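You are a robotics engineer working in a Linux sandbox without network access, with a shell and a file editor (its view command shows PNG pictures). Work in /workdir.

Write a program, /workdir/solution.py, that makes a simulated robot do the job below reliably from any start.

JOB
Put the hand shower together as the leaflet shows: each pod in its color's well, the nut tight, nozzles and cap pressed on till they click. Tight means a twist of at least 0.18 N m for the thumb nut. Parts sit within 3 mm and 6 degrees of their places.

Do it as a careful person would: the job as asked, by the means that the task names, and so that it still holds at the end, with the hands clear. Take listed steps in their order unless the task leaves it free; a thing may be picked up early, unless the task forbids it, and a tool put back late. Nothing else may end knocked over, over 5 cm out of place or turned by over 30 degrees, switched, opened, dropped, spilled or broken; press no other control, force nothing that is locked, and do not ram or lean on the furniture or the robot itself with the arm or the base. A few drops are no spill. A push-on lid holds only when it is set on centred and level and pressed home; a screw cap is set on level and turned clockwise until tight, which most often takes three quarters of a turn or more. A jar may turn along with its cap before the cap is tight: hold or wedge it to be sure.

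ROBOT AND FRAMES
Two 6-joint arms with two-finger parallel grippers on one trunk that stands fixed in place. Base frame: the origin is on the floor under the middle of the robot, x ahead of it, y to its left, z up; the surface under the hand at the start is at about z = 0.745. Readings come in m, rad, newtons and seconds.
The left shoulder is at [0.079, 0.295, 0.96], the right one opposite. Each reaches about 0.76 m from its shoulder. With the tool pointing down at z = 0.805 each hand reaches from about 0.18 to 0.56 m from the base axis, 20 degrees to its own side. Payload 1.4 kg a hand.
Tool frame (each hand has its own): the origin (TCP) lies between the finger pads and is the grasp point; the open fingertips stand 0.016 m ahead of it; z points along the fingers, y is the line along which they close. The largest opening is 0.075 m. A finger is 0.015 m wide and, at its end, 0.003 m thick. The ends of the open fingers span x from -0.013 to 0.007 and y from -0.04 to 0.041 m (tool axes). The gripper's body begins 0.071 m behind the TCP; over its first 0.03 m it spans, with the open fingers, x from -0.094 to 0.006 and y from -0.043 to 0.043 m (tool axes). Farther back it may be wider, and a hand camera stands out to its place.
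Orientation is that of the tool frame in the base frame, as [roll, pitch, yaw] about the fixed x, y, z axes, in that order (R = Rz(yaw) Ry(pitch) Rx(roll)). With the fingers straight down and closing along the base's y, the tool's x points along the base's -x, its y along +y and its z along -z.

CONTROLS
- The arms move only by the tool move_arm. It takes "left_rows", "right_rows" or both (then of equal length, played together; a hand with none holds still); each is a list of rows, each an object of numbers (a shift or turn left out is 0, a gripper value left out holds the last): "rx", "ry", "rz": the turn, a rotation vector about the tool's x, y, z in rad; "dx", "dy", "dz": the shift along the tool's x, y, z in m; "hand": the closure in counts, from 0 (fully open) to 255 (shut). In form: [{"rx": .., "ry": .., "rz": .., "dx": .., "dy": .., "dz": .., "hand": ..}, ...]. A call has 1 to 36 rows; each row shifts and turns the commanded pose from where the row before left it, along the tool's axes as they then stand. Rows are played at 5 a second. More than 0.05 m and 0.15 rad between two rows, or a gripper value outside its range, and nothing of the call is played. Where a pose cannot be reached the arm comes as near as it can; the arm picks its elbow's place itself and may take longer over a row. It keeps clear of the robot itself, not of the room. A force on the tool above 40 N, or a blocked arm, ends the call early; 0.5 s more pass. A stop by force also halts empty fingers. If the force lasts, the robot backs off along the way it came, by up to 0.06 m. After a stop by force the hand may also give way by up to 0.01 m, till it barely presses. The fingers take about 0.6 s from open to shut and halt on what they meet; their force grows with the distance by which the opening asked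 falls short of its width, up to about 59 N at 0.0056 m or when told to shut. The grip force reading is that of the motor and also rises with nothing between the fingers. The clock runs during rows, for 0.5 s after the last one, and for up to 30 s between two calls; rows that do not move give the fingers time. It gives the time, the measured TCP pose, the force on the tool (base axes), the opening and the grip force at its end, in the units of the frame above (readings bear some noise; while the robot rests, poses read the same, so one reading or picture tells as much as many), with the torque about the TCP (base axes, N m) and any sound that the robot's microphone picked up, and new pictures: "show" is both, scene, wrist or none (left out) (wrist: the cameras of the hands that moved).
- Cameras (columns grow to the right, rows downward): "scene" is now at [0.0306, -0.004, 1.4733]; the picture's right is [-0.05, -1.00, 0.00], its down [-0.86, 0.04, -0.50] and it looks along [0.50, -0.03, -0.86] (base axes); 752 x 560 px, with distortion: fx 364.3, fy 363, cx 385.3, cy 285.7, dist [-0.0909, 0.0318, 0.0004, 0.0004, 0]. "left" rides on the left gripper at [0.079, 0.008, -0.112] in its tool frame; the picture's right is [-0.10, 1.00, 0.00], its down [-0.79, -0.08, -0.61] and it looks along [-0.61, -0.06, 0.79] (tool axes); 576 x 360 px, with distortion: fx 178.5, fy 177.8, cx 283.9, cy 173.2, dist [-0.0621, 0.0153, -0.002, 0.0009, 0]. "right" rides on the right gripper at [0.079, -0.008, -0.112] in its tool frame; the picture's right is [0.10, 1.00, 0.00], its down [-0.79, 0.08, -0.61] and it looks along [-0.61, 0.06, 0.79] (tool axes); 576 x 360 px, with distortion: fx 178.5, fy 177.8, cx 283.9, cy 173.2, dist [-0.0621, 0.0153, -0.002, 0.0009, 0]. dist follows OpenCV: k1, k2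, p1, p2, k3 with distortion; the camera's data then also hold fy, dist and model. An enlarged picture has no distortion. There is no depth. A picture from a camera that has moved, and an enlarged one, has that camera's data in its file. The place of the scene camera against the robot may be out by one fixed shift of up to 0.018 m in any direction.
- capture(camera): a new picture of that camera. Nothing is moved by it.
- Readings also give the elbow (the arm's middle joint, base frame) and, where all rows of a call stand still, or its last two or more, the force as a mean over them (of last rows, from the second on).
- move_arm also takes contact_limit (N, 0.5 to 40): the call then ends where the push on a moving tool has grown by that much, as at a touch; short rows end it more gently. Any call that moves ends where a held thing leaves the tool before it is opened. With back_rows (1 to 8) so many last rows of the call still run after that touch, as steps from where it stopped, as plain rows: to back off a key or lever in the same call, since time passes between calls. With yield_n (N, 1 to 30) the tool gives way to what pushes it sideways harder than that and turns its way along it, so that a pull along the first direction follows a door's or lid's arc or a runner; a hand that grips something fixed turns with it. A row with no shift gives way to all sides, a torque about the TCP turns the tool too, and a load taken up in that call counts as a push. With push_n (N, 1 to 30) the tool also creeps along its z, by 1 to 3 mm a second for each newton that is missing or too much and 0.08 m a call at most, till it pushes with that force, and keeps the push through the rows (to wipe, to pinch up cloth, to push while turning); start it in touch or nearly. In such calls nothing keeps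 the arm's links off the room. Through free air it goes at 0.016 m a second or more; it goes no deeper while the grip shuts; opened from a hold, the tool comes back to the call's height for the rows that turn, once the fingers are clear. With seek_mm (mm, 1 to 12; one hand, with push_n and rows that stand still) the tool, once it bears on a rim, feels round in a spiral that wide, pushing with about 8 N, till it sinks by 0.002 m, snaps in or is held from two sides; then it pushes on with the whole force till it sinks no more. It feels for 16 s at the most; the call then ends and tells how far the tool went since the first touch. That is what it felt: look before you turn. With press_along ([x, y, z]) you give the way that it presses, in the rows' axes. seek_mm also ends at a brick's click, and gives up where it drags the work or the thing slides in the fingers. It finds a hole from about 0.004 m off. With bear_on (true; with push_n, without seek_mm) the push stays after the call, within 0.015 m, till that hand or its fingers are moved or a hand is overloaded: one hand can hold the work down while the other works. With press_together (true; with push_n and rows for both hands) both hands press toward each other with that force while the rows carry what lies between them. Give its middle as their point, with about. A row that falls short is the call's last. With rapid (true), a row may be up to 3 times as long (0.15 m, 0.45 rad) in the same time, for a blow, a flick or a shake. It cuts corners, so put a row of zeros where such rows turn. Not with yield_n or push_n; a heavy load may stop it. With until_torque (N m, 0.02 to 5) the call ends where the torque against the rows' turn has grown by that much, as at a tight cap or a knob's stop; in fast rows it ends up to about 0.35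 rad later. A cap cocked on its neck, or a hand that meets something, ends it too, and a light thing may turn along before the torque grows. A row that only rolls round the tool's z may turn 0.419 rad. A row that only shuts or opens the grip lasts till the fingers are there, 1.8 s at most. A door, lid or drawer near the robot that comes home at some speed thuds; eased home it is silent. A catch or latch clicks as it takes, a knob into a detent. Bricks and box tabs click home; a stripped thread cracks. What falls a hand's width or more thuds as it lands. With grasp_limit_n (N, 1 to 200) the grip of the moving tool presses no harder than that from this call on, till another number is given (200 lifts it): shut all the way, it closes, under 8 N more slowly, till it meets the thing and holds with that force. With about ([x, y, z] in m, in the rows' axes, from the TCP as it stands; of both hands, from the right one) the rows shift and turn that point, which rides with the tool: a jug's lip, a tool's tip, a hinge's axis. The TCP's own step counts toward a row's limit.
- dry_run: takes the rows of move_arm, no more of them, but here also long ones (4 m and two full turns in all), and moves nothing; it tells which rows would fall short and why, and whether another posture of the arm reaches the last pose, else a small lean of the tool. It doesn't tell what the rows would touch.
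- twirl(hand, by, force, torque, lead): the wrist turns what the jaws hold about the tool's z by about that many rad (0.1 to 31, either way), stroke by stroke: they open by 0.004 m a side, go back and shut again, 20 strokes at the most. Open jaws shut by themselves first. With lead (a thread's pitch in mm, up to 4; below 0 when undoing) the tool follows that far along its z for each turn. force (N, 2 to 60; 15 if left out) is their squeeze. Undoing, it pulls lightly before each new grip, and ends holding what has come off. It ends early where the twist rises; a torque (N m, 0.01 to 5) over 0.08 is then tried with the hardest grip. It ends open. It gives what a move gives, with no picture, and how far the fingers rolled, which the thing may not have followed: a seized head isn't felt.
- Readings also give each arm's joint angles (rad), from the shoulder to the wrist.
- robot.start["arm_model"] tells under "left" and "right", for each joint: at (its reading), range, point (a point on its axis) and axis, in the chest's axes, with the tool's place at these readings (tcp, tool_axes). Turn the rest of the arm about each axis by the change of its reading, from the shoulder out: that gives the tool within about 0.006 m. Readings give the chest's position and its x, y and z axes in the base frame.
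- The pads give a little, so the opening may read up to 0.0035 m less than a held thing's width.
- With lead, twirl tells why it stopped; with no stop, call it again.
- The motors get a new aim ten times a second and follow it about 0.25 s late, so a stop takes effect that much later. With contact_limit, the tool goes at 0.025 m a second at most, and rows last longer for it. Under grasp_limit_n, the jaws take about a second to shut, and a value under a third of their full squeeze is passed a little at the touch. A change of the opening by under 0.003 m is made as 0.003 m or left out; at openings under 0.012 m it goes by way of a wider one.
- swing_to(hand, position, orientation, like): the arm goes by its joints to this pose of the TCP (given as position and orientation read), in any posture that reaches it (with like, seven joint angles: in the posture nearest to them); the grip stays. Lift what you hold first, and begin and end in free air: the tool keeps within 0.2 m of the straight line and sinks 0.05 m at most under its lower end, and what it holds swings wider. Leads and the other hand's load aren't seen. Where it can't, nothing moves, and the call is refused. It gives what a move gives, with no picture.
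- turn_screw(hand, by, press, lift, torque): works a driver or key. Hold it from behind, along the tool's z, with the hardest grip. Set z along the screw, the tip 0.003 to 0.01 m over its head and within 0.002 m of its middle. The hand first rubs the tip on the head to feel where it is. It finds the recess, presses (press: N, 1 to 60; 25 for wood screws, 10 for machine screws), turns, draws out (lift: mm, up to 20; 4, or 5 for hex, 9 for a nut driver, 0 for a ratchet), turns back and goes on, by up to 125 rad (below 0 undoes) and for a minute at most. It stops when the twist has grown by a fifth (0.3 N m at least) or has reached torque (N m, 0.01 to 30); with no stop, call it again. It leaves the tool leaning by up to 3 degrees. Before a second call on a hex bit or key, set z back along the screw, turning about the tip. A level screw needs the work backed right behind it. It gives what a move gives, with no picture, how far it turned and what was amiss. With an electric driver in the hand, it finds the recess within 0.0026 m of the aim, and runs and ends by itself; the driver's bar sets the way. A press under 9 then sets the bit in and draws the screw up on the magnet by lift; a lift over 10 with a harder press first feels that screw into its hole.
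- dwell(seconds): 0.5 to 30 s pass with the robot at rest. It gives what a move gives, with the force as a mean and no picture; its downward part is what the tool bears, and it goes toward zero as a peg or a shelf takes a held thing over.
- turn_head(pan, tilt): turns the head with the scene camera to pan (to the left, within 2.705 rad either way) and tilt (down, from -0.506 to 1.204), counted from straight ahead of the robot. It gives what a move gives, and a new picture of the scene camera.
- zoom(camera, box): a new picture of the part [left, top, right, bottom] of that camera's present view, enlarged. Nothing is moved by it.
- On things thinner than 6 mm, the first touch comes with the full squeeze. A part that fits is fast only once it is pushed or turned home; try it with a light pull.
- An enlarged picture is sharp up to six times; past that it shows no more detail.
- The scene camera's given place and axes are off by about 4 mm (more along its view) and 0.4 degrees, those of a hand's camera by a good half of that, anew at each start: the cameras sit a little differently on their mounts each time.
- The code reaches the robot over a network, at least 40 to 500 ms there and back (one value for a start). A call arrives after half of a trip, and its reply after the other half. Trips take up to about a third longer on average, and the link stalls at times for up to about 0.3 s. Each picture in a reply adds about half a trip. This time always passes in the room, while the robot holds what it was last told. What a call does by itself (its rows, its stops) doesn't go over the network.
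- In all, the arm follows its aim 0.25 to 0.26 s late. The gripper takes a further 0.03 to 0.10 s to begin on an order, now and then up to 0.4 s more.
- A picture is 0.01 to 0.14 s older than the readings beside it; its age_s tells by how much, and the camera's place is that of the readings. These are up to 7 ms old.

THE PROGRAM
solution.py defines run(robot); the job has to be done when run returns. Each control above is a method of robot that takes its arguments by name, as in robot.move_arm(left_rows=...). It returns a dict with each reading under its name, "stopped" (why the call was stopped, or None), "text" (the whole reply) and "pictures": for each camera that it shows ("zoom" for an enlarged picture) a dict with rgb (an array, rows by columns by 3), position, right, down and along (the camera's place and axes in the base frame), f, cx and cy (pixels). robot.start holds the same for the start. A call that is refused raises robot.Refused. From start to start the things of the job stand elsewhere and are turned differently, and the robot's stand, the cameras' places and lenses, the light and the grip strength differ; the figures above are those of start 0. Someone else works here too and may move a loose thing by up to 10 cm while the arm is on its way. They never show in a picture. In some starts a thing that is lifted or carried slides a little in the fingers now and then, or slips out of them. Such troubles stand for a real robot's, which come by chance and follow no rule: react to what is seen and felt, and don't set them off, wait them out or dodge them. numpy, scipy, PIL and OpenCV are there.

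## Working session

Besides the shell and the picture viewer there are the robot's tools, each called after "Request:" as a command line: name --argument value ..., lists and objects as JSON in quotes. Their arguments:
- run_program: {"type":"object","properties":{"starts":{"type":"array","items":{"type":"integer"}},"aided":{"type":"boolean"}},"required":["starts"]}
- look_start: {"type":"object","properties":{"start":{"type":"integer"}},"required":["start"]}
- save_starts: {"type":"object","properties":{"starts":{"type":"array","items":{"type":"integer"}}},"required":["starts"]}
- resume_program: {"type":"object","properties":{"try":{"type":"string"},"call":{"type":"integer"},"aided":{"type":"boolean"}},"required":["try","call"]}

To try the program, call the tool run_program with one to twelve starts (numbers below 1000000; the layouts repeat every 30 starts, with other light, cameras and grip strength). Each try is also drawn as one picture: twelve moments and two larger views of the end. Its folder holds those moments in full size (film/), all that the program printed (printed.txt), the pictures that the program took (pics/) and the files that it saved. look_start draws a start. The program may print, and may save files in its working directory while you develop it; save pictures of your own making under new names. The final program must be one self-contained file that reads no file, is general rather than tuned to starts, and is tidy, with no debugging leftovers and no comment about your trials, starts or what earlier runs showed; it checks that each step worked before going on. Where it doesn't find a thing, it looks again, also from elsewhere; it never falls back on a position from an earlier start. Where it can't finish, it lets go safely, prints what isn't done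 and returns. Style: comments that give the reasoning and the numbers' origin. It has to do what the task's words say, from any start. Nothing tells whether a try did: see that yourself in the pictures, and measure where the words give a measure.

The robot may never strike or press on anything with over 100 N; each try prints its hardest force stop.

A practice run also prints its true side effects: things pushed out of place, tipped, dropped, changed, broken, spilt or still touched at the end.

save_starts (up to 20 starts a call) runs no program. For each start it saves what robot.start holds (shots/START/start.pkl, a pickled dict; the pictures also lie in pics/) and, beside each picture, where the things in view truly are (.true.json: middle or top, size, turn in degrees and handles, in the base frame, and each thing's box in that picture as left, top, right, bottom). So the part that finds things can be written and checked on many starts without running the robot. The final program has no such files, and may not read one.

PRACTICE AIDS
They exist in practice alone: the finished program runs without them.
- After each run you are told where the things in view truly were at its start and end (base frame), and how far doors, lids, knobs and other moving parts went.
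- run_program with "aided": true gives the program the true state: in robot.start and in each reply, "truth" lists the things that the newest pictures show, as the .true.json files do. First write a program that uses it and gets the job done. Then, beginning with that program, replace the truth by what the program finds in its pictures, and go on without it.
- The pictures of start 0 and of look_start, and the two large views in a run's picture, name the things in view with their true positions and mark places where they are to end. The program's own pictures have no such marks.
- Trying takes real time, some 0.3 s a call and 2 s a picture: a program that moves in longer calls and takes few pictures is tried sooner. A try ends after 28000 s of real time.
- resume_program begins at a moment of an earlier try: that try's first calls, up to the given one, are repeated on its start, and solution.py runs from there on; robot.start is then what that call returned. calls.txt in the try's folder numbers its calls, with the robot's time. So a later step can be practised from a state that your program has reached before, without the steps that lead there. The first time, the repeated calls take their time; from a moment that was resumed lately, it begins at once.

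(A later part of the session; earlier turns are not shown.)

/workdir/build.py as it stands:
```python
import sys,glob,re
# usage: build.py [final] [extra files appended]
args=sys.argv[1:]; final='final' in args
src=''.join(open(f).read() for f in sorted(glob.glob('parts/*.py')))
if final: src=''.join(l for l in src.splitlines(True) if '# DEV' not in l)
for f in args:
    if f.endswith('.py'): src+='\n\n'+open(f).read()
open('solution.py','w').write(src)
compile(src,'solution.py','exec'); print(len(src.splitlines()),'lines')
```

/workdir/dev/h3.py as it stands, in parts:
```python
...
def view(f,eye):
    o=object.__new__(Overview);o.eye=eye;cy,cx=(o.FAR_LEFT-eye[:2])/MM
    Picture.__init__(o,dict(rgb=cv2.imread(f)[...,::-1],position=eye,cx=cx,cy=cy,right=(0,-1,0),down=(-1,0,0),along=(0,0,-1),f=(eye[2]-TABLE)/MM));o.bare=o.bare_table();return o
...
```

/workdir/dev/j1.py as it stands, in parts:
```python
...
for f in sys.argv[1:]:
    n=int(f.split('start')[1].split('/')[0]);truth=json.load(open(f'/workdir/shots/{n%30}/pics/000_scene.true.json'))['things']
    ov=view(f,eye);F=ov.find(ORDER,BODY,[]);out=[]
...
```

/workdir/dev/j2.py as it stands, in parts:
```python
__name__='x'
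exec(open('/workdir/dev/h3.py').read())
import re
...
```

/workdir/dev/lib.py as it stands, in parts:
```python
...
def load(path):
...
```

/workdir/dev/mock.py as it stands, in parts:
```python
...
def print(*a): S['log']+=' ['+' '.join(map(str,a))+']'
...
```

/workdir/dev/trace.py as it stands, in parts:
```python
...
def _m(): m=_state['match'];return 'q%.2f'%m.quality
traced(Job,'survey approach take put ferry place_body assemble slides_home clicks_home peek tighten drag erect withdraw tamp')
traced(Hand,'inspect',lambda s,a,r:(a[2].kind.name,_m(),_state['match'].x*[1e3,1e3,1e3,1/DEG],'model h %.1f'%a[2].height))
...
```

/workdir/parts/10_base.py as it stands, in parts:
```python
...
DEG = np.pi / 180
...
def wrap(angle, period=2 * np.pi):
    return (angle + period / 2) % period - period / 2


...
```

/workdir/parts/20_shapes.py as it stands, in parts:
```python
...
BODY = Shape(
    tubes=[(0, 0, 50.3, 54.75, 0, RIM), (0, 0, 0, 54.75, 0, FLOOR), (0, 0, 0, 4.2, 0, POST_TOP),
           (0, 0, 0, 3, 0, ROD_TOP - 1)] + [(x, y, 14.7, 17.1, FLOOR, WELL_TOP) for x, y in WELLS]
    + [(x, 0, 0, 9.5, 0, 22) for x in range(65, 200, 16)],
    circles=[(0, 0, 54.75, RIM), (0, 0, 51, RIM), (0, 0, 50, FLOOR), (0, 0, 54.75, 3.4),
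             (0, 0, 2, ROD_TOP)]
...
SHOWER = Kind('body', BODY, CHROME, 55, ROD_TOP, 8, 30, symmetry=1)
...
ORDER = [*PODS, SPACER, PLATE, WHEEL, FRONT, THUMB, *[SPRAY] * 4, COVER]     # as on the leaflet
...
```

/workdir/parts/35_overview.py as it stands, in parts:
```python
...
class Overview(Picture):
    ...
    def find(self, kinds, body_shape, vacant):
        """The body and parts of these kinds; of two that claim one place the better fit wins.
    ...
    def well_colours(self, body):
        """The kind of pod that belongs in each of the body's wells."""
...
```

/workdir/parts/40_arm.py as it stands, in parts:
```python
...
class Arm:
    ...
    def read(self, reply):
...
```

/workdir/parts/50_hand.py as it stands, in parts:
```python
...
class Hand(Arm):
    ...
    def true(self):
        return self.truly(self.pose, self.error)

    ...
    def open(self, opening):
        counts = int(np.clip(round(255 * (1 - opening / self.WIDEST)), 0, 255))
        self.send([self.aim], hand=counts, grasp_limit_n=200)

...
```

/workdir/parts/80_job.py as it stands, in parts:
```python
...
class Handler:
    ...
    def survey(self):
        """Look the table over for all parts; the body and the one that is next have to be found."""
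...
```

```bash
cd /workdir && cat dev/h3.py; cat dev/lib.py; cat dev/mock.py; ls runs | tail -40; python3 -c "
import json;d=json.load(open('shots/6/pics/000_scene.true.json'));print([ (t['name'],t.get('yaw')) for t in d['things']])"
```

```text
exec(open('/workdir/dev/lib.py').read())
def view(f,eye):
    o=object.__new__(Overview);o.eye=eye;cy,cx=(o.FAR_LEFT-eye[:2])/MM
    Picture.__init__(o,dict(rgb=cv2.imread(f)[...,::-1],position=eye,cx=cx,cy=cy,right=(0,-1,0),down=(-1,0,0),along=(0,0,-1),f=(eye[2]-TABLE)/MM));o.bare=o.bare_table();return o
if __name__=='__main__':
  eye=np.array(pickle.load(open('runs/025_start42/survey.pkl','rb'))['tiles'][0]['position'])
  for n in (142,168,196,229,342):
    o=view('runs/026_start42/fit/view%d.jpg'%n,eye)
    c=o.rounds(NOZZLE,400);dist=np.linalg.norm(c-(0.498,-0.30),axis=1)
    print(n,[(int(i),round(dist[i]*1e3),o.plausible(Part(SPRAY,c[i])),round(max(o.rate(s,3*MM) for s in Part(SPRAY,c[i]).stances()),2)) for i in np.flatnonzero(dist<0.025)])
    print([(p.xy,p.tilt) for p in o.find([SPRAY]*4,BODY,[])])
import glob,pickle,sys,json
exec(''.join(open(f).read() for f in sorted(glob.glob('/workdir/parts/*.py'))))
np.set_printoptions(precision=3,suppress=True,linewidth=200)
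say=lambda *a:None;handstate=lambda h:''
_src=open('/workdir/dev/trace.py').read()
exec(_src[_src.index('_KINDS='):_src.index('def checkpoint')])
def load(path):
    d=pickle.load(open(path,'rb'))
    class R:
        start=d['start']
        class Refused(Exception): pass
    job=Job(R);memo={h.side:h for h in job.hands}
    for k,e in d['job'].items():
        v=_dec(e,memo)
        if k=='table': vars(job.table).update(vars(v))
        else: setattr(job,k,v)
    for h,hd in zip(job.hands,d['hands']): vars(h).update({k:_dec(e,memo) for k,e in hd.items()})
    return job
import glob,pickle,sys,time,json,os,traceback
exec(''.join(open(f).read() for f in sorted(glob.glob('/workdir/parts/*.py'))))
np.set_printoptions(precision=0,suppress=True,linewidth=200)
say=lambda *a:None;handstate=lambda h:''
K={'body':SHOWER,'white':PODS[0],'black':PODS[1],'orange':PODS[2],'spacer':SPACER,'spreader':PLATE,'rotor':WHEEL,'face':FRONT,'nozzle':SPRAY,'nut':THUMB,'cap':COVER}
S={}
def send(self,aims,rest=0,hand=None,**o):
    for a in np.atleast_2d(aims):
        q0=self.q;self.q=np.clip(self.q,a-self.PLAY[0],a-self.PLAY[1]);S['rows']+=1
        if S.get('screw'): S['turn']+=abs(self.q[5]-q0[5])
    S['rows']+=rest+4;self.aim=a.copy();(self.pose,),(self.jacobian,)=self.chain.forward(self.q)
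    self.twist=0.05+max(0,S['turn']-38)*0.46
    if hand is not None:
        j=S['job'];self.width=0.075*(1-hand/255)
        if hand==255: self.width=min(j.table.loose+[j.table.body],key=lambda p:norm(p.xy-self.true[:2,3])-p.kind.offset*MM).kind.width*MM if not(j.seats and j.seats[-1].kind is THUMB and S['turn']<38.6 and norm(j.table.body.xy-self.true[:2,3])<.02) else .0266
Arm.send=send
Arm.anchor=lambda s:setattr(s,"aim",s.q)
Hand.recognise=lambda *a:False
Hand.look=lambda s,p:S.__setitem__('rows',S['rows']+4);Hand.measure=Hand.feel=lambda *a:True;Hand.inspect=lambda *a:np.zeros(2)
def calibrate(s): s.calibrated=True
Hand.calibrate=calibrate
def press(s,f): s.clicked=True
Hand.press=press
def clicks_home(self,hand,seat):
    self.align(hand,seat,(seat.height+6)*MM);return True
Job.clicks_home=clicks_home
_follow=Arm.follow
def follow(s,p,settle=True,push=0,**o):
    S['screw']=push>5;_follow(s,p,settle,0,**o);S['screw']=0
Arm.follow=follow
_drag=Handler.drag
def drag(self,part):
    h=min(self.hands,key=lambda h:norm(part.xy-h.hub));w=self.planner.dragging(h,part,.08)
    S['log']+=' DRAG:%s %.3f %s'%(part.kind.name[:3],norm(part.xy-h.hub),w and np.array(w)/DEG);_drag(self,part)
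Handler.drag=drag
def survey(self):
    self.park()
    if self.table.body: return
    T=S['truth'];P=[]
    for t in T:
        for w,k in K.items():
            if w in t['name']:
                p=Part(k,t['centre'][:2],t['yaw']*DEG)
                if k is SHOWER: p.xy-=0.0745*ray(p.yaw);self.table.body=p
                else: self.table.loose.append(p)
    self.well_colours=PODS
    f=f"/workdir/runs/019_start{S['n']+60}/survey.pkl"
    if os.path.exists(f):
        ov=Overview(pickle.load(open(f,'rb'))['tiles']);F=ov.find(ORDER,BODY,[]);self.table.inland,self.table.others=ov.ground(F)
        self.table.others[:,:2]+=self.table.body.xy-[p for p in F if p.kind is SHOWER][0].xy
    else: self.table.inland=np.tile((0.95-np.arange(800)*MM-min(t['centre'][0] for t in T)+.04)[:,None],(1,1400))
Handler.survey=survey
_take=Handler.take
def take(self,hand,part,way):
    S['log']+=' %s:%s%d'%(part.kind.name[:3],hand.side[0],round(way[1]/DEG));_take(self,hand,part,way)
Handler.take=take
_init=Handler.__init__
def init(self,r): _init(self,r);S['job']=self
Handler.__init__=init
def print(*a): S['log']+=' ['+' '.join(map(str,a))+']'
if os.environ.get('TIP'):
    def run(R):
        j=Job(R);j.survey();rng=np.random.default_rng(S['n'])
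        for p in [p for p in j.table.loose if p.kind.rests]:
            if min(norm(p.xy-h.hub) for h in j.hands)>0.6: continue
            p.tilt=int(rng.choice(p.kind.rests));p.yaw=rng.uniform(0,6.28);S['log']+='\n   %s %d:'%(p.kind.name,p.tilt)
            try: j.ferry(p,j.hands)
            except Trouble as e: print(e)
    _put=Handler.put
    def put(self,hand,t):
        S['log']+='>%d'%t.tilt;_put(self,hand,t);S['log']+='(%d)'%(180-lean(hand.true)/DEG)
    Handler.put=put
for n in map(int,sys.argv[1:]):
    class R:
        start=pickle.load(open(f'/workdir/shots/{n}/start.pkl','rb'))
        class Refused(Exception): pass
    S.update(n=n,rows=0,turn=0,log='',truth=json.load(open(f'/workdir/shots/{n}/pics/000_scene.true.json'))['things']);t=time.time()
    try: run(R)
    except Exception: traceback.print_exc()
    sys.stdout.write('%d robot %.0fs cpu %.0fs body %s %s\n'%(n,S['rows']/5,time.time()-t,S['job'].table.body.xy*1e3,S['log']));sys.stdout.flush()
023_start90
024_start110
024_start112
024_start115
024_start118
024_start119
024_start132
025_start42
025_start55
025_start59
026_start42
027_start128
027_start130
027_start134
027_start135
027_start136
027_start138
027_start139
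027_start141
027_start144
027_start145
027_start146
027_start147
028_start147
029_start147
030_start147
031_start147
032_start150
032_start151
032_start152
032_start153
032_start154
032_start155
032_start156
032_start157
032_start159
032_start161
032_start162
032_start163
033_start162
[('hand shower body', -79.0), ('white filter pod', 102.0), ('black filter pod', -38.0), ('orange filter pod', 67.0), ('spacer ring', 28.0), ('spreader plate', 117.0), ('rotor', -58.0), ('face plate', -79.0), ('spray nozzle', 19.0), ('spray nozzle', -176.0), ('spray nozzle', 107.0), ('spray nozzle', -21.0), ('thumb nut', -71.0), ('center cap', -19.0)]
```

```bash
cd /workdir && cat > dev/j6.py <<'EOF'
__name__='x'
exec(open('/workdir/dev/h3.py').read())
eye=np.array(pickle.load(open('runs/025_start42/survey.pkl','rb'))['tiles'][0]['position'])
for d in sys.argv[1:]:
    fs=sorted(glob.glob(d+'/fit/view*.jpg'))
    if not fs: continue
    n=int(d.split('start')[1].split('/')[0]);truth=json.load(open(f'/workdir/shots/{n%30}/pics/000_scene.true.json'))['things']
    t=[t for t in truth if 'body' in t['name']][0]
    ov=view(fs[0],eye);F=ov.find(ORDER,BODY,[])
    b=[p for p in F if p.kind is SHOWER]
    if not b: print(d,'NO BODY');continue
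    b=b[0]
    print(d[5:],len(F),'yaw err %.1f'%(wrap(b.yaw-t['yaw']*DEG)/DEG),[k.name[:3] for k in ov.well_colours(b)],flush=True)
EOF
(./py dev/j6.py runs/032_start* > /tmp/a.txt &  ./py dev/j6.py runs/027_start* > /tmp/b.txt; wait); cat /tmp/a.txt /tmp/b.txt
```

```text
032_start150 14 yaw err -1.4 ['whi', 'bla', 'ora']
032_start151 14 yaw err 2.2 ['whi', 'bla', 'ora']
032_start152 14 yaw err -1.3 ['whi', 'bla', 'ora']
032_start153 14 yaw err 0.7 ['whi', 'bla', 'ora']
032_start154 14 yaw err 0.3 ['whi', 'bla', 'ora']
032_start155 14 yaw err 2.2 ['whi', 'bla', 'ora']
032_start156 14 yaw err 0.9 ['whi', 'bla', 'ora']
032_start157 14 yaw err 0.1 ['whi', 'bla', 'ora']
032_start159 14 yaw err 0.3 ['whi', 'bla', 'ora']
032_start161 14 yaw err -1.2 ['whi', 'bla', 'ora']
032_start162 14 yaw err -2.2 ['whi', 'bla', 'ora']
032_start163 14 yaw err -1.5 ['whi', 'bla', 'ora']
027_start128 14 yaw err 1.9 ['whi', 'bla', 'ora']
027_start130 14 yaw err 1.8 ['whi', 'bla', 'ora']
027_start134 14 yaw err 0.8 ['whi', 'bla', 'ora']
027_start135 14 yaw err -0.1 ['whi', 'bla', 'ora']
027_start136 14 yaw err -0.4 ['whi', 'bla', 'ora']
027_start138 14 yaw err 0.4 ['whi', 'bla', 'ora']
027_start139 14 yaw err -2.2 ['whi', 'bla', 'ora']
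027_start141 14 yaw err -1.4 ['whi', 'bla', 'ora']
027_start144 14 yaw err 1.4 ['whi', 'bla', 'ora']
027_start145 14 yaw err 0.9 ['whi', 'bla', 'ora']
027_start146 14 yaw err 0.4 ['whi', 'bla', 'ora']
027_start147 14 yaw err -0.8 ['whi', 'bla', 'ora']
```

```bash
cd /workdir && cat dev/j2.py; (timeout 550 ./py dev/mock.py 17 20 22 23 28 12 6 5 > /tmp/a.txt 2>&1 &  timeout 550 ./py dev/mock.py 8 10 14 15 16 18 19 21 > /tmp/b.txt 2>&1; wait); cat /tmp/a.txt /tmp/b.txt
```

```text
__name__='x'
exec(open('/workdir/dev/h3.py').read())
import re
eye=np.array(pickle.load(open('runs/025_start42/survey.pkl','rb'))['tiles'][0]['position'])
_rate=Overview.rate
def rate(s,p,d): p.q=_rate(s,p,d);return p.q
Overview.rate=rate
for f in sys.argv[1:]:
    d=f.split('/fit')[0];n=int(f[-7:-4])
    cks=[c for c in glob.glob(d+'/ck_*.pkl') if int(re.findall(r'ck_(\d+)',c)[0])<=n]
    if not cks: continue
    job=load(max(cks,key=lambda c:int(re.findall(r'ck_(\d+)',c)[0])))
    ov=view(f,eye);F=ov.find(job.todo,assembled(job.seats),[])
    print(f[5:],len(F),'of',len(job.todo)+1,['%s q%.2f /%d %s'%(p.kind.name,p.q,p.tilt,(p.xy*1e3).round()) for p in F if p.tilt or p.q<0.55],flush=True)
17 robot 828s cpu 29s body [320.  60.]  bod:r0 whi:l32 whi:l0 bla:r0 ora:l0 spa:l0 spr:l0 rot:l0 fac:r0 thu:r0 noz:l0 noz:l0 noz:r0 noz:r0 cap:r0 [The hand shower is assembled.]
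20 robot 978s cpu 30s body [410. -60.]  whi:r0 noz:l0 noz:l0 bod:l16 whi:r0 bla:l8 ora:r0 spa:l0 spr:l0 rot:l0 fac:r24 fac:r0 thu:r50 thu:r0 noz:r0 noz:l0 noz:r0 noz:l0 cap:r0 [The hand shower is assembled.]
22 robot 955s cpu 19s body [380.  30.]  whi:l0 bod:r40 whi:l0 bla:r0 ora:l0 spa:l32 spa:l0 spr:l16 rot:l0 fac:r40 fac:l0 thu:r0 noz:r0 noz:r0 noz:r0 noz:r40 noz:l0 cap:r0 [The hand shower is assembled.]
23 robot 906s cpu 32s body [320.  45.]  bod:l16 whi:l0 bla:r0 ora:l32 ora:l0 spa:l0 spr:l32 spr:l0 rot:l0 fac:r0 thu:r0 noz:r0 noz:l0 noz:r0 noz:r0 cap:r24 cap:l0 [The hand shower is assembled.]
28 robot 908s cpu 28s body [380. -30.]  bod:r16 whi:l0 bla:l8 ora:l53 ora:r0 spa:l0 spr:l50 spr:r0 rot:l0 fac:r40 fac:r0 thu:r0 noz:l0 noz:r0 noz:r0 noz:r0 cap:r0 [The hand shower is assembled.]
12 robot 986s cpu 47s body [420.  60.]  noz:l0 bod:l24 whi:l0 bla:l0 ora:l0 spa:l0 DRAG:spr 0.735 [-8. 66. 90.  0.] spr:l46 spr:l0 rot:l0 fac:r50 fac:l0 thu:r0 noz:l0 noz:l0 noz:l0 DRAG:noz 0.727 [ 31.  60. -90.   0.] noz:r46 noz:l0 cap:r16 [The hand shower is assembled.]
6 robot 890s cpu 30s body [360. -60.]  bod:r24 whi:l0 bla:l0 ora:l0 spa:l0 spr:l46 spr:r0 rot:l0 fac:r24 fac:r0 thu:r0 noz:r0 noz:r0 noz:r0 noz:r50 noz:r0 cap:r0 [The hand shower is assembled.]
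5 robot 803s cpu 20s body [380.  30.]  bod:l16 whi:l0 bla:l0 ora:l0 spa:l0 spr:l0 rot:l0 fac:r0 thu:r0 noz:l0 noz:l0 noz:r0 noz:r0 cap:r0 [The hand shower is assembled.]
8 robot 908s cpu 23s body [320.  90.]  noz:l0 bod:r16 whi:r0 bla:r0 ora:l0 spa:l0 spr:l24 spr:l0 rot:l0 fac:r0 thu:r0 noz:l0 noz:l0 noz:l0 noz:r24 noz:l0 cap:r0 [The hand shower is assembled.]
10 robot 875s cpu 18s body [360. -15.]  noz:l0 thu:r0 bod:r8 whi:l0 bla:l0 ora:l0 spa:l0 spr:l0 rot:l0 fac:r0 thu:r0 noz:l0 noz:r0 noz:r40 noz:r0 noz:r0 cap:r0 [The hand shower is assembled.]
14 robot 832s cpu 17s body [380. -15.]  rot:l0 bod:r16 whi:l0 bla:r0 ora:l0 spa:l0 spr:l16 rot:l0 fac:r0 thu:r0 noz:r0 noz:r0 noz:r0 noz:r0 cap:r0 [The hand shower is assembled.]
15 robot 898s cpu 20s body [390.  45.]  spr:l0 bod:r32 whi:l0 bla:r0 ora:r0 spa:l0 spr:l0 rot:l0 fac:r40 fac:l0 thu:r0 noz:l24 noz:l0 noz:r0 noz:r0 noz:r0 cap:r0 [The hand shower is assembled.]
16 robot 885s cpu 21s body [360.  15.]  noz:l0 bod:r16 whi:l0 bla:l32 bla:l0 ora:l0 spa:l0 spr:l0 rot:l0 fac:r32 fac:l0 thu:r0 noz:l0 noz:l0 noz:r0 noz:r0 cap:r0 [The hand shower is assembled.]
18 robot 804s cpu 18s body [360.  15.]  rot:r0 bod:r8 whi:l0 bla:l0 ora:l0 spa:l0 spr:l16 rot:r0 fac:r0 thu:r0 noz:l0 noz:r0 noz:r0 noz:r0 cap:r0 [The hand shower is assembled.]
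19 robot 907s cpu 20s body [310. -30.]  noz:r0 cap:r0 bod:l24 whi:r0 bla:l0 ora:l0 spa:l0 spr:l16 rot:l0 fac:r32 fac:r0 thu:r0 noz:l0 noz:r0 noz:r0 noz:r40 noz:r0 cap:r0 [The hand shower is assembled.]
21 robot 867s cpu 18s body [360.  15.]  bod:l0 whi:l0 bla:r0 ora:r0 spa:l0 spr:l0 rot:l0 fac:r0 thu:r32 thu:l0 noz:r0 noz:r0 noz:r0 noz:l0 cap:r32 cap:l0 [The hand shower is assembled.]
```

```bash
cd /workdir && sed -i "s/traced(Job,'survey approach/traced(Job,'survey register approach/" dev/trace.py && python3 build.py dev/trace.py
```

```text
2202 lines
```

Request:
run_program --starts '[164,167,170,172,173,178,179,185,186,188,190,192]'

```text
start 164: the program ran to its end; ended at 1283 s after 569 calls; force stops 0; side effects: none; picture: runs/034_start164/film.png
truly, at the start (base frame, m): hand shower body middle [0.543, -0.168, 0.783], turned -98.0 degrees; white filter pod middle [0.483, 0.207, 0.758], turned -113.0 degrees; black filter pod middle [0.344, -0.207, 0.758], turned -91.0 degrees; orange filter pod middle [0.384, 0.08, 0.758], turned -99.0 degrees; spacer ring middle [0.548, 0.063, 0.754], turned -119.0 degrees; spreader plate middle [0.586, 0.245, 0.754], turned -178.0 degrees; rotor middle [0.362, -0.057, 0.752], turned -158.0 degrees; face plate middle [0.547, -0.402, 0.76], turned -40.0 degrees; spray nozzle middle [0.384, -0.356, 0.754], turned 93.0 degrees; spray nozzle middle [0.402, -0.234, 0.754], turned -171.0 degrees; spray nozzle middle [0.404, -0.437, 0.754], turned -179.0 degrees; spray nozzle middle [0.411, -0.284, 0.754], turned -10.0 degrees; thumb nut middle [0.349, -0.437, 0.754], turned 4.0 degrees; center cap middle [0.349, -0.506, 0.752], turned -110.0 degrees
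truly, at the end (base frame, m): hand shower body middle [0.303, -0.1, 0.783], turned -106.0 degrees; white filter pod middle [0.35, -0.037, 0.764], turned -119.0 degrees; black filter pod middle [0.316, -0.002, 0.764], turned -29.0 degrees; orange filter pod middle [0.303, -0.048, 0.764], turned 169.0 degrees; spacer ring middle [0.323, -0.029, 0.771], turned -90.0 degrees; spreader plate middle [0.323, -0.028, 0.786], turned 148.0 degrees; rotor middle [0.322, -0.028, 0.787], turned -160.0 degrees; face plate middle [0.324, -0.029, 0.796], turned 73.0 degrees; spray nozzle middle [0.357, -0.038, 0.802], turned 138.0 degrees; spray nozzle middle [0.29, -0.018, 0.802], turned -66.0 degrees; spray nozzle middle [0.334, 0.005, 0.801], turned -102.0 degrees; spray nozzle middle [0.314, -0.062, 0.802], turned 65.0 degrees; thumb nut middle [0.323, -0.029, 0.82], turned 61.0 degrees; center cap middle [0.323, -0.029, 0.831], turned -38.0 degrees; glass shade middle [0.37, -0.795, 0.775], turned -73.0 degrees
Trouble: stopped in row 6 (left hand): the held thing left the tool; the commanded pose is now the measured one.
Trouble: stopped in row 6 (right hand): the held thing left the tool; the commanded pose is now the measured one.
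The hand shower is assembled.

start 167: the program ran to its end; ended at 1215 s after 535 calls; force stops 0; side effects: none; picture: runs/034_start167/film.png
truly, at the start (base frame, m): hand shower body middle [0.492, -0.144, 0.783], turned 70.0 degrees; white filter pod middle [0.584, 0.034, 0.758], turned -49.0 degrees; black filter pod middle [0.327, -0.118, 0.758], turned 82.0 degrees; orange filter pod middle [0.434, 0.383, 0.758], turned -106.0 degrees; spacer ring middle [0.589, 0.196, 0.754], turned 96.0 degrees; spreader plate middle [0.532, 0.352, 0.754], turned 89.0 degrees; rotor middle [0.314, -0.05, 0.752], turned 177.0 degrees; face plate middle [0.393, -0.455, 0.76], turned 160.0 degrees; spray nozzle middle [0.289, -0.252, 0.754], turned 23.0 degrees; spray nozzle middle [0.473, 0.161, 0.754], turned -149.0 degrees; spray nozzle middle [0.565, -0.39, 0.754], turned 65.0 degrees; spray nozzle middle [0.331, 0.213, 0.754], turned 95.0 degrees; thumb nut middle [0.496, -0.404, 0.754], turned 84.0 degrees; center cap middle [0.357, -0.173, 0.752], turned -135.0 degrees
truly, at the end (base frame, m): hand shower body middle [0.354, 0.101, 0.783], turned 55.0 degrees; black filter pod middle [0.309, 0.012, 0.764], turned 137.0 degrees; orange filter pod middle [0.337, 0.052, 0.764], turned -102.0 degrees; spacer ring middle [0.312, 0.04, 0.771], turned -16.0 degrees; spreader plate middle [0.311, 0.04, 0.786], turned -31.0 degrees; rotor middle [0.311, 0.04, 0.787], turned 178.0 degrees; face plate middle [0.311, 0.04, 0.796], turned -122.0 degrees; spray nozzle middle [0.341, 0.022, 0.801], turned 67.0 degrees; spray nozzle middle [0.293, 0.01, 0.801], turned 150.0 degrees; spray nozzle middle [0.33, 0.07, 0.802], turned 5.0 degrees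; spray nozzle middle [0.282, 0.059, 0.801], turned 79.0 degrees; thumb nut middle [0.311, 0.04, 0.82], turned 142.0 degrees; center cap middle [0.311, 0.04, 0.831], turned -103.0 degrees; glass shade middle [0.37, -0.695, 0.775], turned -73.0 degrees
Trouble: stopped in row 5 (left hand): the held thing left the tool; the commanded pose is now the measured one.
The hand shower is assembled.

start 170: the program ran to its end; ended at 1549 s after 691 calls; force stops 0; side effects: none; picture: runs/034_start170/film.png
truly, at the start (base frame, m): hand shower body middle [0.551, 0.004, 0.783], turned -88.0 degrees; white filter pod middle [0.438, -0.074, 0.758], turned 80.0 degrees; black filter pod middle [0.432, 0.387, 0.758], turned 129.0 degrees; orange filter pod middle [0.401, 0.091, 0.758], turned -61.0 degrees; spacer ring middle [0.624, 0.267, 0.754], turned -16.0 degrees; spreader plate middle [0.537, 0.421, 0.754], turned -131.0 degrees; rotor middle [0.398, 0.232, 0.752], turned -180.0 degrees; face plate middle [0.637, -0.296, 0.76], turned -90.0 degrees; spray nozzle middle [0.425, 0.04, 0.754], turned -115.0 degrees; spray nozzle middle [0.399, -0.012, 0.754], turned 74.0 degrees; spray nozzle middle [0.546, -0.222, 0.754], turned -170.0 degrees; spray nozzle middle [0.446, -0.012, 0.754], turned -20.0 degrees; thumb nut middle [0.706, -0.078, 0.754], turned -30.0 degrees; center cap middle [0.48, -0.159, 0.752], turned 75.0 degrees
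truly, at the end (base frame, m): hand shower body middle [0.405, -0.129, 0.783], turned -88.0 degrees; white filter pod middle [0.43, -0.054, 0.764], turned 62.0 degrees; black filter pod middle [0.388, -0.032, 0.764], turned 54.0 degrees; orange filter pod middle [0.389, -0.08, 0.764], turned 58.0 degrees; spacer ring middle [0.402, -0.055, 0.771], turned -18.0 degrees; spreader plate middle [0.402, -0.055, 0.786], turned -177.0 degrees; rotor middle [0.402, -0.056, 0.787], turned -102.0 degrees; face plate middle [0.403, -0.055, 0.796], turned -88.0 degrees; spray nozzle middle [0.401, -0.02, 0.801], turned -41.0 degrees; spray nozzle middle [0.368, -0.056, 0.801], turned -1.0 degrees; spray nozzle middle [0.404, -0.09, 0.801], turned 100.0 degrees; spray nozzle middle [0.438, -0.054, 0.801], turned 10.0 degrees; thumb nut middle [0.403, -0.055, 0.82], turned -39.0 degrees; center cap middle [0.403, -0.055, 0.831], turned 53.0 degrees; glass shade middle [0.47, -0.595, 0.775], turned -73.0 degrees
Trouble: the thumb nut is not in the fingers.
Trouble: the thumb nut is not in the fingers.
The hand shower is assembled.

start 172: the program ran to its end; ended at 1307 s after 553 calls; force stops 0; side effects: none; picture: runs/034_start172/film.png
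truly, at the start (base frame, m): hand shower body middle [0.619, -0.142, 0.783], turned -93.0 degrees; white filter pod middle [0.354, -0.019, 0.758], turned 142.0 degrees; black filter pod middle [0.403, -0.405, 0.758], turned -160.0 degrees; orange filter pod middle [0.463, 0.147, 0.758], turned -59.0 degrees; spacer ring middle [0.632, 0.122, 0.754], turned 53.0 degrees; spreader plate middle [0.589, 0.298, 0.754], turned -158.0 degrees; rotor middle [0.398, 0.253, 0.752], turned -170.0 degrees; face plate middle [0.631, -0.366, 0.76], turned -90.0 degrees; spray nozzle middle [0.4, -0.296, 0.754], turned -147.0 degrees; spray nozzle middle [0.474, -0.463, 0.754], turned 109.0 degrees; spray nozzle middle [0.662, -0.459, 0.754], turned 166.0 degrees; spray nozzle middle [0.451, -0.214, 0.754], turned -11.0 degrees; thumb nut middle [0.53, -0.314, 0.754], turned 149.0 degrees; center cap middle [0.412, -0.127, 0.752], turned 9.0 degrees
truly, at the end (base frame, m): hand shower body middle [0.354, -0.088, 0.783], turned -92.0 degrees; white filter pod middle [0.385, -0.015, 0.764], turned -159.0 degrees; black filter pod middle [0.343, 0.012, 0.764], turned -42.0 degrees; spacer ring middle [0.356, -0.013, 0.771], turned -64.0 degrees; spreader plate middle [0.356, -0.013, 0.786], turned 34.0 degrees; rotor middle [0.356, -0.013, 0.787], turned 143.0 degrees; face plate middle [0.356, -0.013, 0.796], turned -1.0 degrees; spray nozzle middle [0.356, -0.048, 0.802], turned -56.0 degrees; spray nozzle middle [0.391, -0.014, 0.801], turned 169.0 degrees; spray nozzle middle [0.357, 0.022, 0.802], turned 138.0 degrees; spray nozzle middle [0.321, -0.012, 0.802], turned -28.0 degrees; thumb nut middle [0.356, -0.013, 0.82], turned -118.0 degrees; center cap middle [0.356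, -0.013, 0.831], turned 22.0 degrees; glass shade middle [0.42, -0.745, 0.775], turned -73.0 degrees
Trouble: the spacer ring is not where it was.
The hand shower is assembled.

start 173: the program ran to its end; ended at 1093 s after 542 calls; force stops 0; side effects: none; picture: runs/034_start173/film.png
truly, at the start (base frame, m): hand shower body middle [0.48, -0.043, 0.783], turned -93.0 degrees; white filter pod middle [0.294, 0.288, 0.758], turned 68.0 degrees; black filter pod middle [0.35, -0.131, 0.758], turned -158.0 degrees; orange filter pod middle [0.6, 0.077, 0.758], turned 43.0 degrees; spacer ring middle [0.465, 0.201, 0.754], turned 17.0 degrees; spreader plate middle [0.661, 0.343, 0.754], turned -38.0 degrees; rotor middle [0.457, 0.339, 0.752], turned -75.0 degrees; face plate middle [0.578, -0.29, 0.76], turned -135.0 degrees; spray nozzle middle [0.371, -0.052, 0.754], turned -63.0 degrees; spray nozzle middle [0.345, 0.166, 0.754], turned 77.0 degrees; spray nozzle middle [0.344, -0.21, 0.754], turned 42.0 degrees; spray nozzle middle [0.337, -0.299, 0.754], turned 110.0 degrees; thumb nut middle [0.408, -0.319, 0.754], turned -88.0 degrees; center cap middle [0.573, -0.041, 0.752], turned 87.0 degrees
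truly, at the end (base frame, m): hand shower body middle [0.288, -0.029, 0.783], turned -103.0 degrees; white filter pod middle [0.331, 0.037, 0.764], turned 37.0 degrees; black filter pod middle [0.296, 0.07, 0.764], turned -69.0 degrees; orange filter pod middle [0.285, 0.023, 0.764], turned -61.0 degrees; spacer ring middle [0.304, 0.043, 0.771], turned -11.0 degrees; rotor middle [0.303, 0.043, 0.787], turned -119.0 degrees; face plate middle [0.304, 0.043, 0.796], turned 170.0 degrees; spray nozzle middle [0.339, 0.037, 0.802], turned -108.0 degrees; spray nozzle middle [0.31, 0.078, 0.802], turned -167.0 degrees; spray nozzle middle [0.27, 0.049, 0.802], turned 149.0 degrees; spray nozzle middle [0.298, 0.009, 0.802], turned -175.0 degrees; thumb nut middle [0.304, 0.043, 0.82], turned -44.0 degrees; center cap middle [0.304, 0.043, 0.831], turned 86.0 degrees; glass shade middle [0.37, -0.645, 0.775], turned -73.0 degrees
Trouble: the nozzle is not where it was.
The hand shower is assembled.

start 178: the program ran to its end; ended at 1223 s after 570 calls; force stops 0; side effects: none; picture: runs/034_start178/film.png
truly, at the start (base frame, m): hand shower body middle [0.595, -0.135, 0.783], turned 71.0 degrees; white filter pod middle [0.455, 0.194, 0.758], turned 132.0 degrees; black filter pod middle [0.553, 0.231, 0.758], turned -41.0 degrees; orange filter pod middle [0.694, 0.078, 0.758], turned -72.0 degrees; spacer ring middle [0.579, 0.134, 0.754], turned -5.0 degrees; spreader plate middle [0.746, 0.263, 0.754], turned 158.0 degrees; rotor middle [0.489, 0.308, 0.752], turned -61.0 degrees; face plate middle [0.659, -0.468, 0.76], turned -98.0 degrees; spray nozzle middle [0.455, -0.286, 0.754], turned -129.0 degrees; spray nozzle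 middle [0.475, 0.054, 0.754], turned 8.0 degrees; spray nozzle middle [0.501, -0.471, 0.754], turned -179.0 degrees; spray nozzle middle [0.428, -0.349, 0.754], turned -82.0 degrees; thumb nut middle [0.368, -0.332, 0.754], turned 16.0 degrees; center cap middle [0.457, -0.174, 0.752], turned 104.0 degrees; glass shade middle [0.42, -0.745, 0.775], turned -73.0 degrees
truly, at the end (base frame, m): hand shower body middle [0.384, 0.019, 0.783], turned 75.0 degrees; white filter pod middle [0.339, -0.046, 0.764], turned 126.0 degrees; spacer ring middle [0.366, -0.053, 0.771], turned -84.0 degrees; spreader plate middle [0.365, -0.053, 0.786], turned 141.0 degrees; rotor middle [0.365, -0.053, 0.787], turned 176.0 degrees; face plate middle [0.365, -0.053, 0.796], turned -18.0 degrees; spray nozzle middle [0.354, -0.086, 0.801], turned -68.0 degrees; spray nozzle middle [0.332, -0.042, 0.802], turned 94.0 degrees; spray nozzle middle [0.376, -0.02, 0.802], turned -119.0 degrees; spray nozzle middle [0.399, -0.064, 0.802], turned -50.0 degrees; thumb nut middle [0.365, -0.053, 0.82], turned 40.0 degrees; center cap middle [0.365, -0.053, 0.831], turned 134.0 degrees; glass shade middle [0.42, -0.745, 0.775], turned -73.0 degrees
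Trouble: the black pod has shifted in the fingers.
The hand shower is assembled.

start 179: the program ran to its end; ended at 1130 s after 542 calls; force stops 0; side effects: none; picture: runs/034_start179/film.png
truly, at the start (base frame, m): hand shower body middle [0.56, -0.093, 0.783], turned -97.0 degrees; white filter pod middle [0.746, 0.23, 0.758], turned 4.0 degrees; black filter pod middle [0.497, 0.323, 0.758], turned -44.0 degrees; orange filter pod middle [0.35, 0.169, 0.758], turned 103.0 degrees; spacer ring middle [0.522, 0.125, 0.754], turned 88.0 degrees; spreader plate middle [0.396, 0.283, 0.754], turned 147.0 degrees; rotor middle [0.409, 0.02, 0.752], turned 132.0 degrees; face plate middle [0.495, -0.339, 0.76], turned -92.0 degrees; spray nozzle middle [0.655, 0.079, 0.754], turned -68.0 degrees; spray nozzle middle [0.406, -0.232, 0.754], turned -124.0 degrees; spray nozzle middle [0.443, -0.436, 0.754], turned -5.0 degrees; spray nozzle middle [0.396, -0.324, 0.754], turned 69.0 degrees; thumb nut middle [0.337, -0.052, 0.754], turned 155.0 degrees; center cap middle [0.334, -0.206, 0.752], turned -56.0 degrees
truly, at the end (base frame, m): hand shower body middle [0.376, -0.032, 0.783], turned -74.0 degrees; white filter pod middle [0.382, 0.047, 0.764], turned 24.0 degrees; black filter pod middle [0.335, 0.058, 0.764], turned -90.0 degrees; orange filter pod middle [0.349, 0.012, 0.764], turned 27.0 degrees; spacer ring middle [0.356, 0.039, 0.771], turned 116.0 degrees; spreader plate middle [0.356, 0.039, 0.786], turned 102.0 degrees; rotor middle [0.356, 0.04, 0.787], turned 131.0 degrees; face plate middle [0.355, 0.039, 0.796], turned 20.0 degrees; spray nozzle middle [0.367, 0.006, 0.801], turned -80.0 degrees; spray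 nozzle middle [0.322, 0.027, 0.802], turned -115.0 degrees; spray nozzle middle [0.343, 0.072, 0.801], turned 160.0 degrees; spray nozzle middle [0.388, 0.051, 0.801], turned 7.0 degrees; thumb nut middle [0.355, 0.039, 0.82], turned 158.0 degrees; center cap middle [0.355, 0.039, 0.831], turned -102.0 degrees; glass shade middle [0.42, -0.695, 0.775], turned -73.0 degrees
The hand shower is assembled.

start 185: the program ran to its end; ended at 1097 s after 519 calls; force stops 0; side effects: none; picture: runs/034_start185/film.png
truly, at the start (base frame, m): hand shower body middle [0.466, -0.054, 0.783], turned -99.0 degrees; white filter pod middle [0.358, 0.397, 0.758], turned 104.0 degrees; black filter pod middle [0.262, -0.125, 0.758], turned 135.0 degrees; orange filter pod middle [0.272, 0.378, 0.758], turned -178.0 degrees; spacer ring middle [0.277, 0.124, 0.754], turned 126.0 degrees; spreader plate middle [0.383, 0.272, 0.754], turned 6.0 degrees; rotor middle [0.574, 0.266, 0.752], turned 173.0 degrees; face plate middle [0.544, -0.451, 0.76], turned 84.0 degrees; spray nozzle middle [0.317, -0.047, 0.754], turned 175.0 degrees; spray nozzle middle [0.436, 0.146, 0.754], turned -12.0 degrees; spray nozzle middle [0.327, -0.192, 0.754], turned -35.0 degrees; spray nozzle middle [0.243, -0.429, 0.754], turned -73.0 degrees; thumb nut middle [0.378, -0.222, 0.754], turned 83.0 degrees; center cap middle [0.301, -0.252, 0.752], turned -120.0 degrees; leaflet middle [0.667, -0.038, 0.878], turned -92.0 degrees
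truly, at the end (base frame, m): hand shower body middle [0.364, -0.038, 0.783], turned -90.0 degrees; white filter pod middle [0.392, 0.037, 0.764], turned 90.0 degrees; black filter pod middle [0.35, 0.062, 0.764], turned -163.0 degrees; orange filter pod middle [0.35, 0.013, 0.764], turned 63.0 degrees; spacer ring middle [0.364, 0.037, 0.771], turned 130.0 degrees; spreader plate middle [0.364, 0.037, 0.786], turned -21.0 degrees; rotor middle [0.364, 0.036, 0.787], turned 38.0 degrees; face plate middle [0.364, 0.037, 0.796], turned -87.0 degrees; spray nozzle middle [0.366, 0.002, 0.801], turned 175.0 degrees; spray nozzle middle [0.399, 0.039, 0.801], turned -29.0 degrees; spray nozzle middle [0.363, 0.072, 0.801], turned 82.0 degrees; spray nozzle middle [0.329, 0.035, 0.801], turned -28.0 degrees; thumb nut middle [0.364, 0.037, 0.82], turned 99.0 degrees; center cap middle [0.364, 0.037, 0.831], turned -29.0 degrees; glass shade middle [0.32, -0.695, 0.775], turned -73.0 degrees; glass shade middle [0.495, -0.635, 0.775], turned -90.0 degrees
The hand shower is assembled.

start 186: the program ran to its end; ended at 1118 s after 569 calls; force stops 0; side effects: none; picture: runs/034_start186/film.png
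truly, at the start (base frame, m): hand shower body middle [0.545, -0.064, 0.783], turned -79.0 degrees; white filter pod middle [0.38, 0.321, 0.758], turned 102.0 degrees; black filter pod middle [0.469, 0.134, 0.758], turned -38.0 degrees; orange filter pod middle [0.37, 0.098, 0.758], turned 67.0 degrees; spacer ring middle [0.597, 0.17, 0.754], turned 28.0 degrees; spreader plate middle [0.708, 0.38, 0.754], turned 117.0 degrees; rotor middle [0.428, 0.412, 0.752], turned -58.0 degrees; face plate middle [0.625, -0.378, 0.76], turned -79.0 degrees; spray nozzle middle [0.506, -0.259, 0.754], turned 19.0 degrees; spray nozzle middle [0.432, -0.007, 0.754], turned -176.0 degrees; spray nozzle middle [0.668, -0.014, 0.754], turned 107.0 degrees; spray nozzle middle [0.557, -0.252, 0.754], turned -21.0 degrees; thumb nut middle [0.386, -0.22, 0.754], turned -71.0 degrees; center cap middle [0.377, -0.345, 0.752], turned -19.0 degrees; glass shade middle [0.42, -0.645, 0.775], turned -73.0 degrees; glass shade middle [0.595, -0.585, 0.775], turned -90.0 degrees
truly, at the end (base frame, m): hand shower body middle [0.341, -0.149, 0.783], turned -103.0 degrees; white filter pod middle [0.385, -0.082, 0.764], turned 74.0 degrees; black filter pod middle [0.35, -0.05, 0.764], turned -84.0 degrees; orange filter pod middle [0.339, -0.097, 0.764], turned -26.0 degrees; spacer ring middle [0.358, -0.076, 0.771], turned 25.0 degrees; rotor middle [0.358, -0.076, 0.787], turned -23.0 degrees; face plate middle [0.358, -0.076, 0.796], turned -9.0 degrees; spray nozzle middle [0.323, -0.07, 0.802], turned 7.0 degrees; spray nozzle middle [0.364, -0.042, 0.802], turned -130.0 degrees; spray nozzle middle [0.392, -0.082, 0.802], turned -177.0 degrees; spray nozzle middle [0.352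, -0.111, 0.802], turned 10.0 degrees; thumb nut middle [0.358, -0.076, 0.82], turned -59.0 degrees; center cap middle [0.358, -0.076, 0.831], turned 27.0 degrees; glass shade middle [0.42, -0.645, 0.775], turned -73.0 degrees
The hand shower is assembled.

start 188: the program ran to its end; ended at 1189 s after 592 calls; force stops 0; side effects: none; picture: runs/034_start188/film.png
truly, at the start (base frame, m): hand shower body middle [0.549, -0.041, 0.783], turned 84.0 degrees; white filter pod middle [0.434, -0.15, 0.758], turned -148.0 degrees; black filter pod middle [0.289, -0.216, 0.758], turned -141.0 degrees; orange filter pod middle [0.413, 0.002, 0.758], turned 94.0 degrees; spacer ring middle [0.544, 0.203, 0.754], turned -150.0 degrees; spreader plate middle [0.624, 0.352, 0.754], turned 115.0 degrees; rotor middle [0.413, 0.178, 0.752], turned 135.0 degrees; face plate middle [0.448, -0.276, 0.76], turned -84.0 degrees; spray nozzle middle [0.354, -0.002, 0.754], turned -76.0 degrees; spray nozzle middle [0.353, 0.106, 0.754], turned 44.0 degrees; spray nozzle middle [0.604, -0.346, 0.754], turned -66.0 degrees; spray nozzle middle [0.304, -0.031, 0.754], turned -97.0 degrees; thumb nut middle [0.406, -0.095, 0.754], turned 155.0 degrees; center cap middle [0.367, -0.164, 0.752], turned -65.0 degrees
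truly, at the end (base frame, m): hand shower body middle [0.308, 0.159, 0.783], turned 86.0 degrees; white filter pod middle [0.274, 0.086, 0.764], turned -178.0 degrees; black filter pod middle [0.314, 0.059, 0.764], turned -51.0 degrees; orange filter pod middle [0.318, 0.108, 0.764], turned -177.0 degrees; spacer ring middle [0.302, 0.084, 0.771], turned -166.0 degrees; rotor middle [0.301, 0.085, 0.787], turned 101.0 degrees; face plate middle [0.302, 0.085, 0.796], turned -95.0 degrees; spray nozzle middle [0.337, 0.082, 0.802], turned -76.0 degrees; spray nozzle middle [0.268, 0.087, 0.802], turned 60.0 degrees; spray nozzle middle [0.3, 0.05, 0.801], turned -7.0 degrees; spray nozzle middle [0.305, 0.12, 0.801], turned -8.0 degrees; thumb nut middle [0.303, 0.084, 0.82], turned -116.0 degrees; center cap middle [0.303, 0.084, 0.831], turned -125.0 degrees; glass shade middle [0.37, -0.695, 0.775], turned -73.0 degrees
Trouble: the left arm cannot reach that far.
The hand shower is assembled.

start 190: the program ran to its end; ended at 1318 s after 603 calls; force stops 0; side effects: none; picture: runs/034_start190/film.png
truly, at the start (base frame, m): hand shower body middle [0.506, -0.032, 0.783], turned 95.0 degrees; white filter pod middle [0.318, 0.251, 0.758], turned -112.0 degrees; black filter pod middle [0.524, 0.19, 0.758], turned -77.0 degrees; orange filter pod middle [0.322, 0.098, 0.758], turned -105.0 degrees; spacer ring middle [0.592, 0.299, 0.754], turned -116.0 degrees; spreader plate middle [0.375, 0.427, 0.754], turned -59.0 degrees; rotor middle [0.303, 0.182, 0.752], turned -157.0 degrees; face plate middle [0.508, -0.261, 0.76], turned -143.0 degrees; spray nozzle middle [0.39, 0.051, 0.754], turned 174.0 degrees; spray nozzle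 middle [0.303, -0.252, 0.754], turned 15.0 degrees; spray nozzle middle [0.62, -0.03, 0.754], turned -87.0 degrees; spray nozzle middle [0.382, -0.302, 0.754], turned 60.0 degrees; thumb nut middle [0.381, -0.027, 0.754], turned -105.0 degrees; center cap middle [0.543, -0.373, 0.752], turned 143.0 degrees
truly, at the end (base frame, m): hand shower body middle [0.295, -0.038, 0.783], turned 104.0 degrees; white filter pod middle [0.286, -0.117, 0.764], turned 102.0 degrees; black filter pod middle [0.333, -0.13, 0.764], turned -89.0 degrees; orange filter pod middle [0.321, -0.083, 0.764], turned -150.0 degrees; spacer ring middle [0.313, -0.11, 0.771], turned -138.0 degrees; spreader plate middle [0.314, -0.11, 0.786], turned -26.0 degrees; rotor middle [0.314, -0.11, 0.787], turned -78.0 degrees; face plate middle [0.313, -0.111, 0.796], turned -75.0 degrees; spray nozzle middle [0.28, -0.12, 0.802], turned -156.0 degrees; spray nozzle middle [0.304, -0.077, 0.802], turned 61.0 degrees; spray nozzle middle [0.347, -0.101, 0.802], turned -102.0 degrees; spray nozzle middle [0.323, -0.145, 0.802], turned 76.0 degrees; thumb nut middle [0.313, -0.111, 0.82], turned -120.0 degrees; center cap middle [0.313, -0.111, 0.831], turned 115.0 degrees; glass shade middle [0.37, -0.645, 0.775], turned -73.0 degrees
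Trouble: the black pod has shifted in the fingers.
Trouble: the nozzle is not in the fingers.
The hand shower is assembled.

start 192: the program ran to its end; ended at 1302 s after 651 calls; force stops 0; side effects: none; picture: runs/034_start192/film.png
truly, at the start (base frame, m): hand shower body middle [0.555, -0.039, 0.783], turned -84.0 degrees; white filter pod middle [0.558, 0.336, 0.758], turned 62.0 degrees; black filter pod middle [0.472, 0.403, 0.758], turned -104.0 degrees; orange filter pod middle [0.437, 0.154, 0.758], turned 84.0 degrees; spacer ring middle [0.569, 0.222, 0.754], turned -131.0 degrees; spreader plate middle [0.795, 0.325, 0.754], turned -20.0 degrees; rotor middle [0.421, 0.294, 0.752], turned -99.0 degrees; face plate middle [0.623, -0.37, 0.76], turned -25.0 degrees; spray nozzle middle [0.423, 0.093, 0.754], turned 58.0 degrees; spray nozzle middle [0.405, -0.08, 0.754], turned -147.0 degrees; spray nozzle middle [0.741, -0.045, 0.754], turned 11.0 degrees; spray nozzle middle [0.4, -0.03, 0.754], turned -21.0 degrees; thumb nut middle [0.525, -0.208, 0.754], turned -100.0 degrees; center cap middle [0.588, -0.241, 0.752], turned -79.0 degrees
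truly, at the end (base frame, m): hand shower body middle [0.41, -0.096, 0.783], turned -85.0 degrees; black filter pod middle [0.388, 0.001, 0.764], turned -180.0 degrees; orange filter pod middle [0.391, -0.047, 0.764], turned 174.0 degrees; spacer ring middle [0.404, -0.023, 0.771], turned -144.0 degrees; spreader plate middle [0.404, -0.023, 0.786], turned -175.0 degrees; rotor middle [0.404, -0.024, 0.787], turned 127.0 degrees; face plate middle [0.404, -0.022, 0.796], turned -85.0 degrees; spray nozzle middle [0.401, 0.012, 0.802], turned 147.0 degrees; spray nozzle middle [0.439, -0.019, 0.802], turned 139.0 degrees; spray nozzle middle [0.407, -0.057, 0.802], turned -58.0 degrees; spray nozzle middle [0.369, -0.025, 0.802], turned -66.0 degrees; thumb nut middle [0.404, -0.022, 0.82], turned 48.0 degrees; center cap middle [0.404, -0.022, 0.831], turned -48.0 degrees; glass shade middle [0.47, -0.645, 0.775], turned -73.0 degrees
Trouble: stopped in row 6 (left hand): the held thing left the tool; the commanded pose is now the measured one.
Trouble: stopped in row 5 (right hand): the held thing left the tool; the commanded pose is now the measured one.
The hand shower is assembled.
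```

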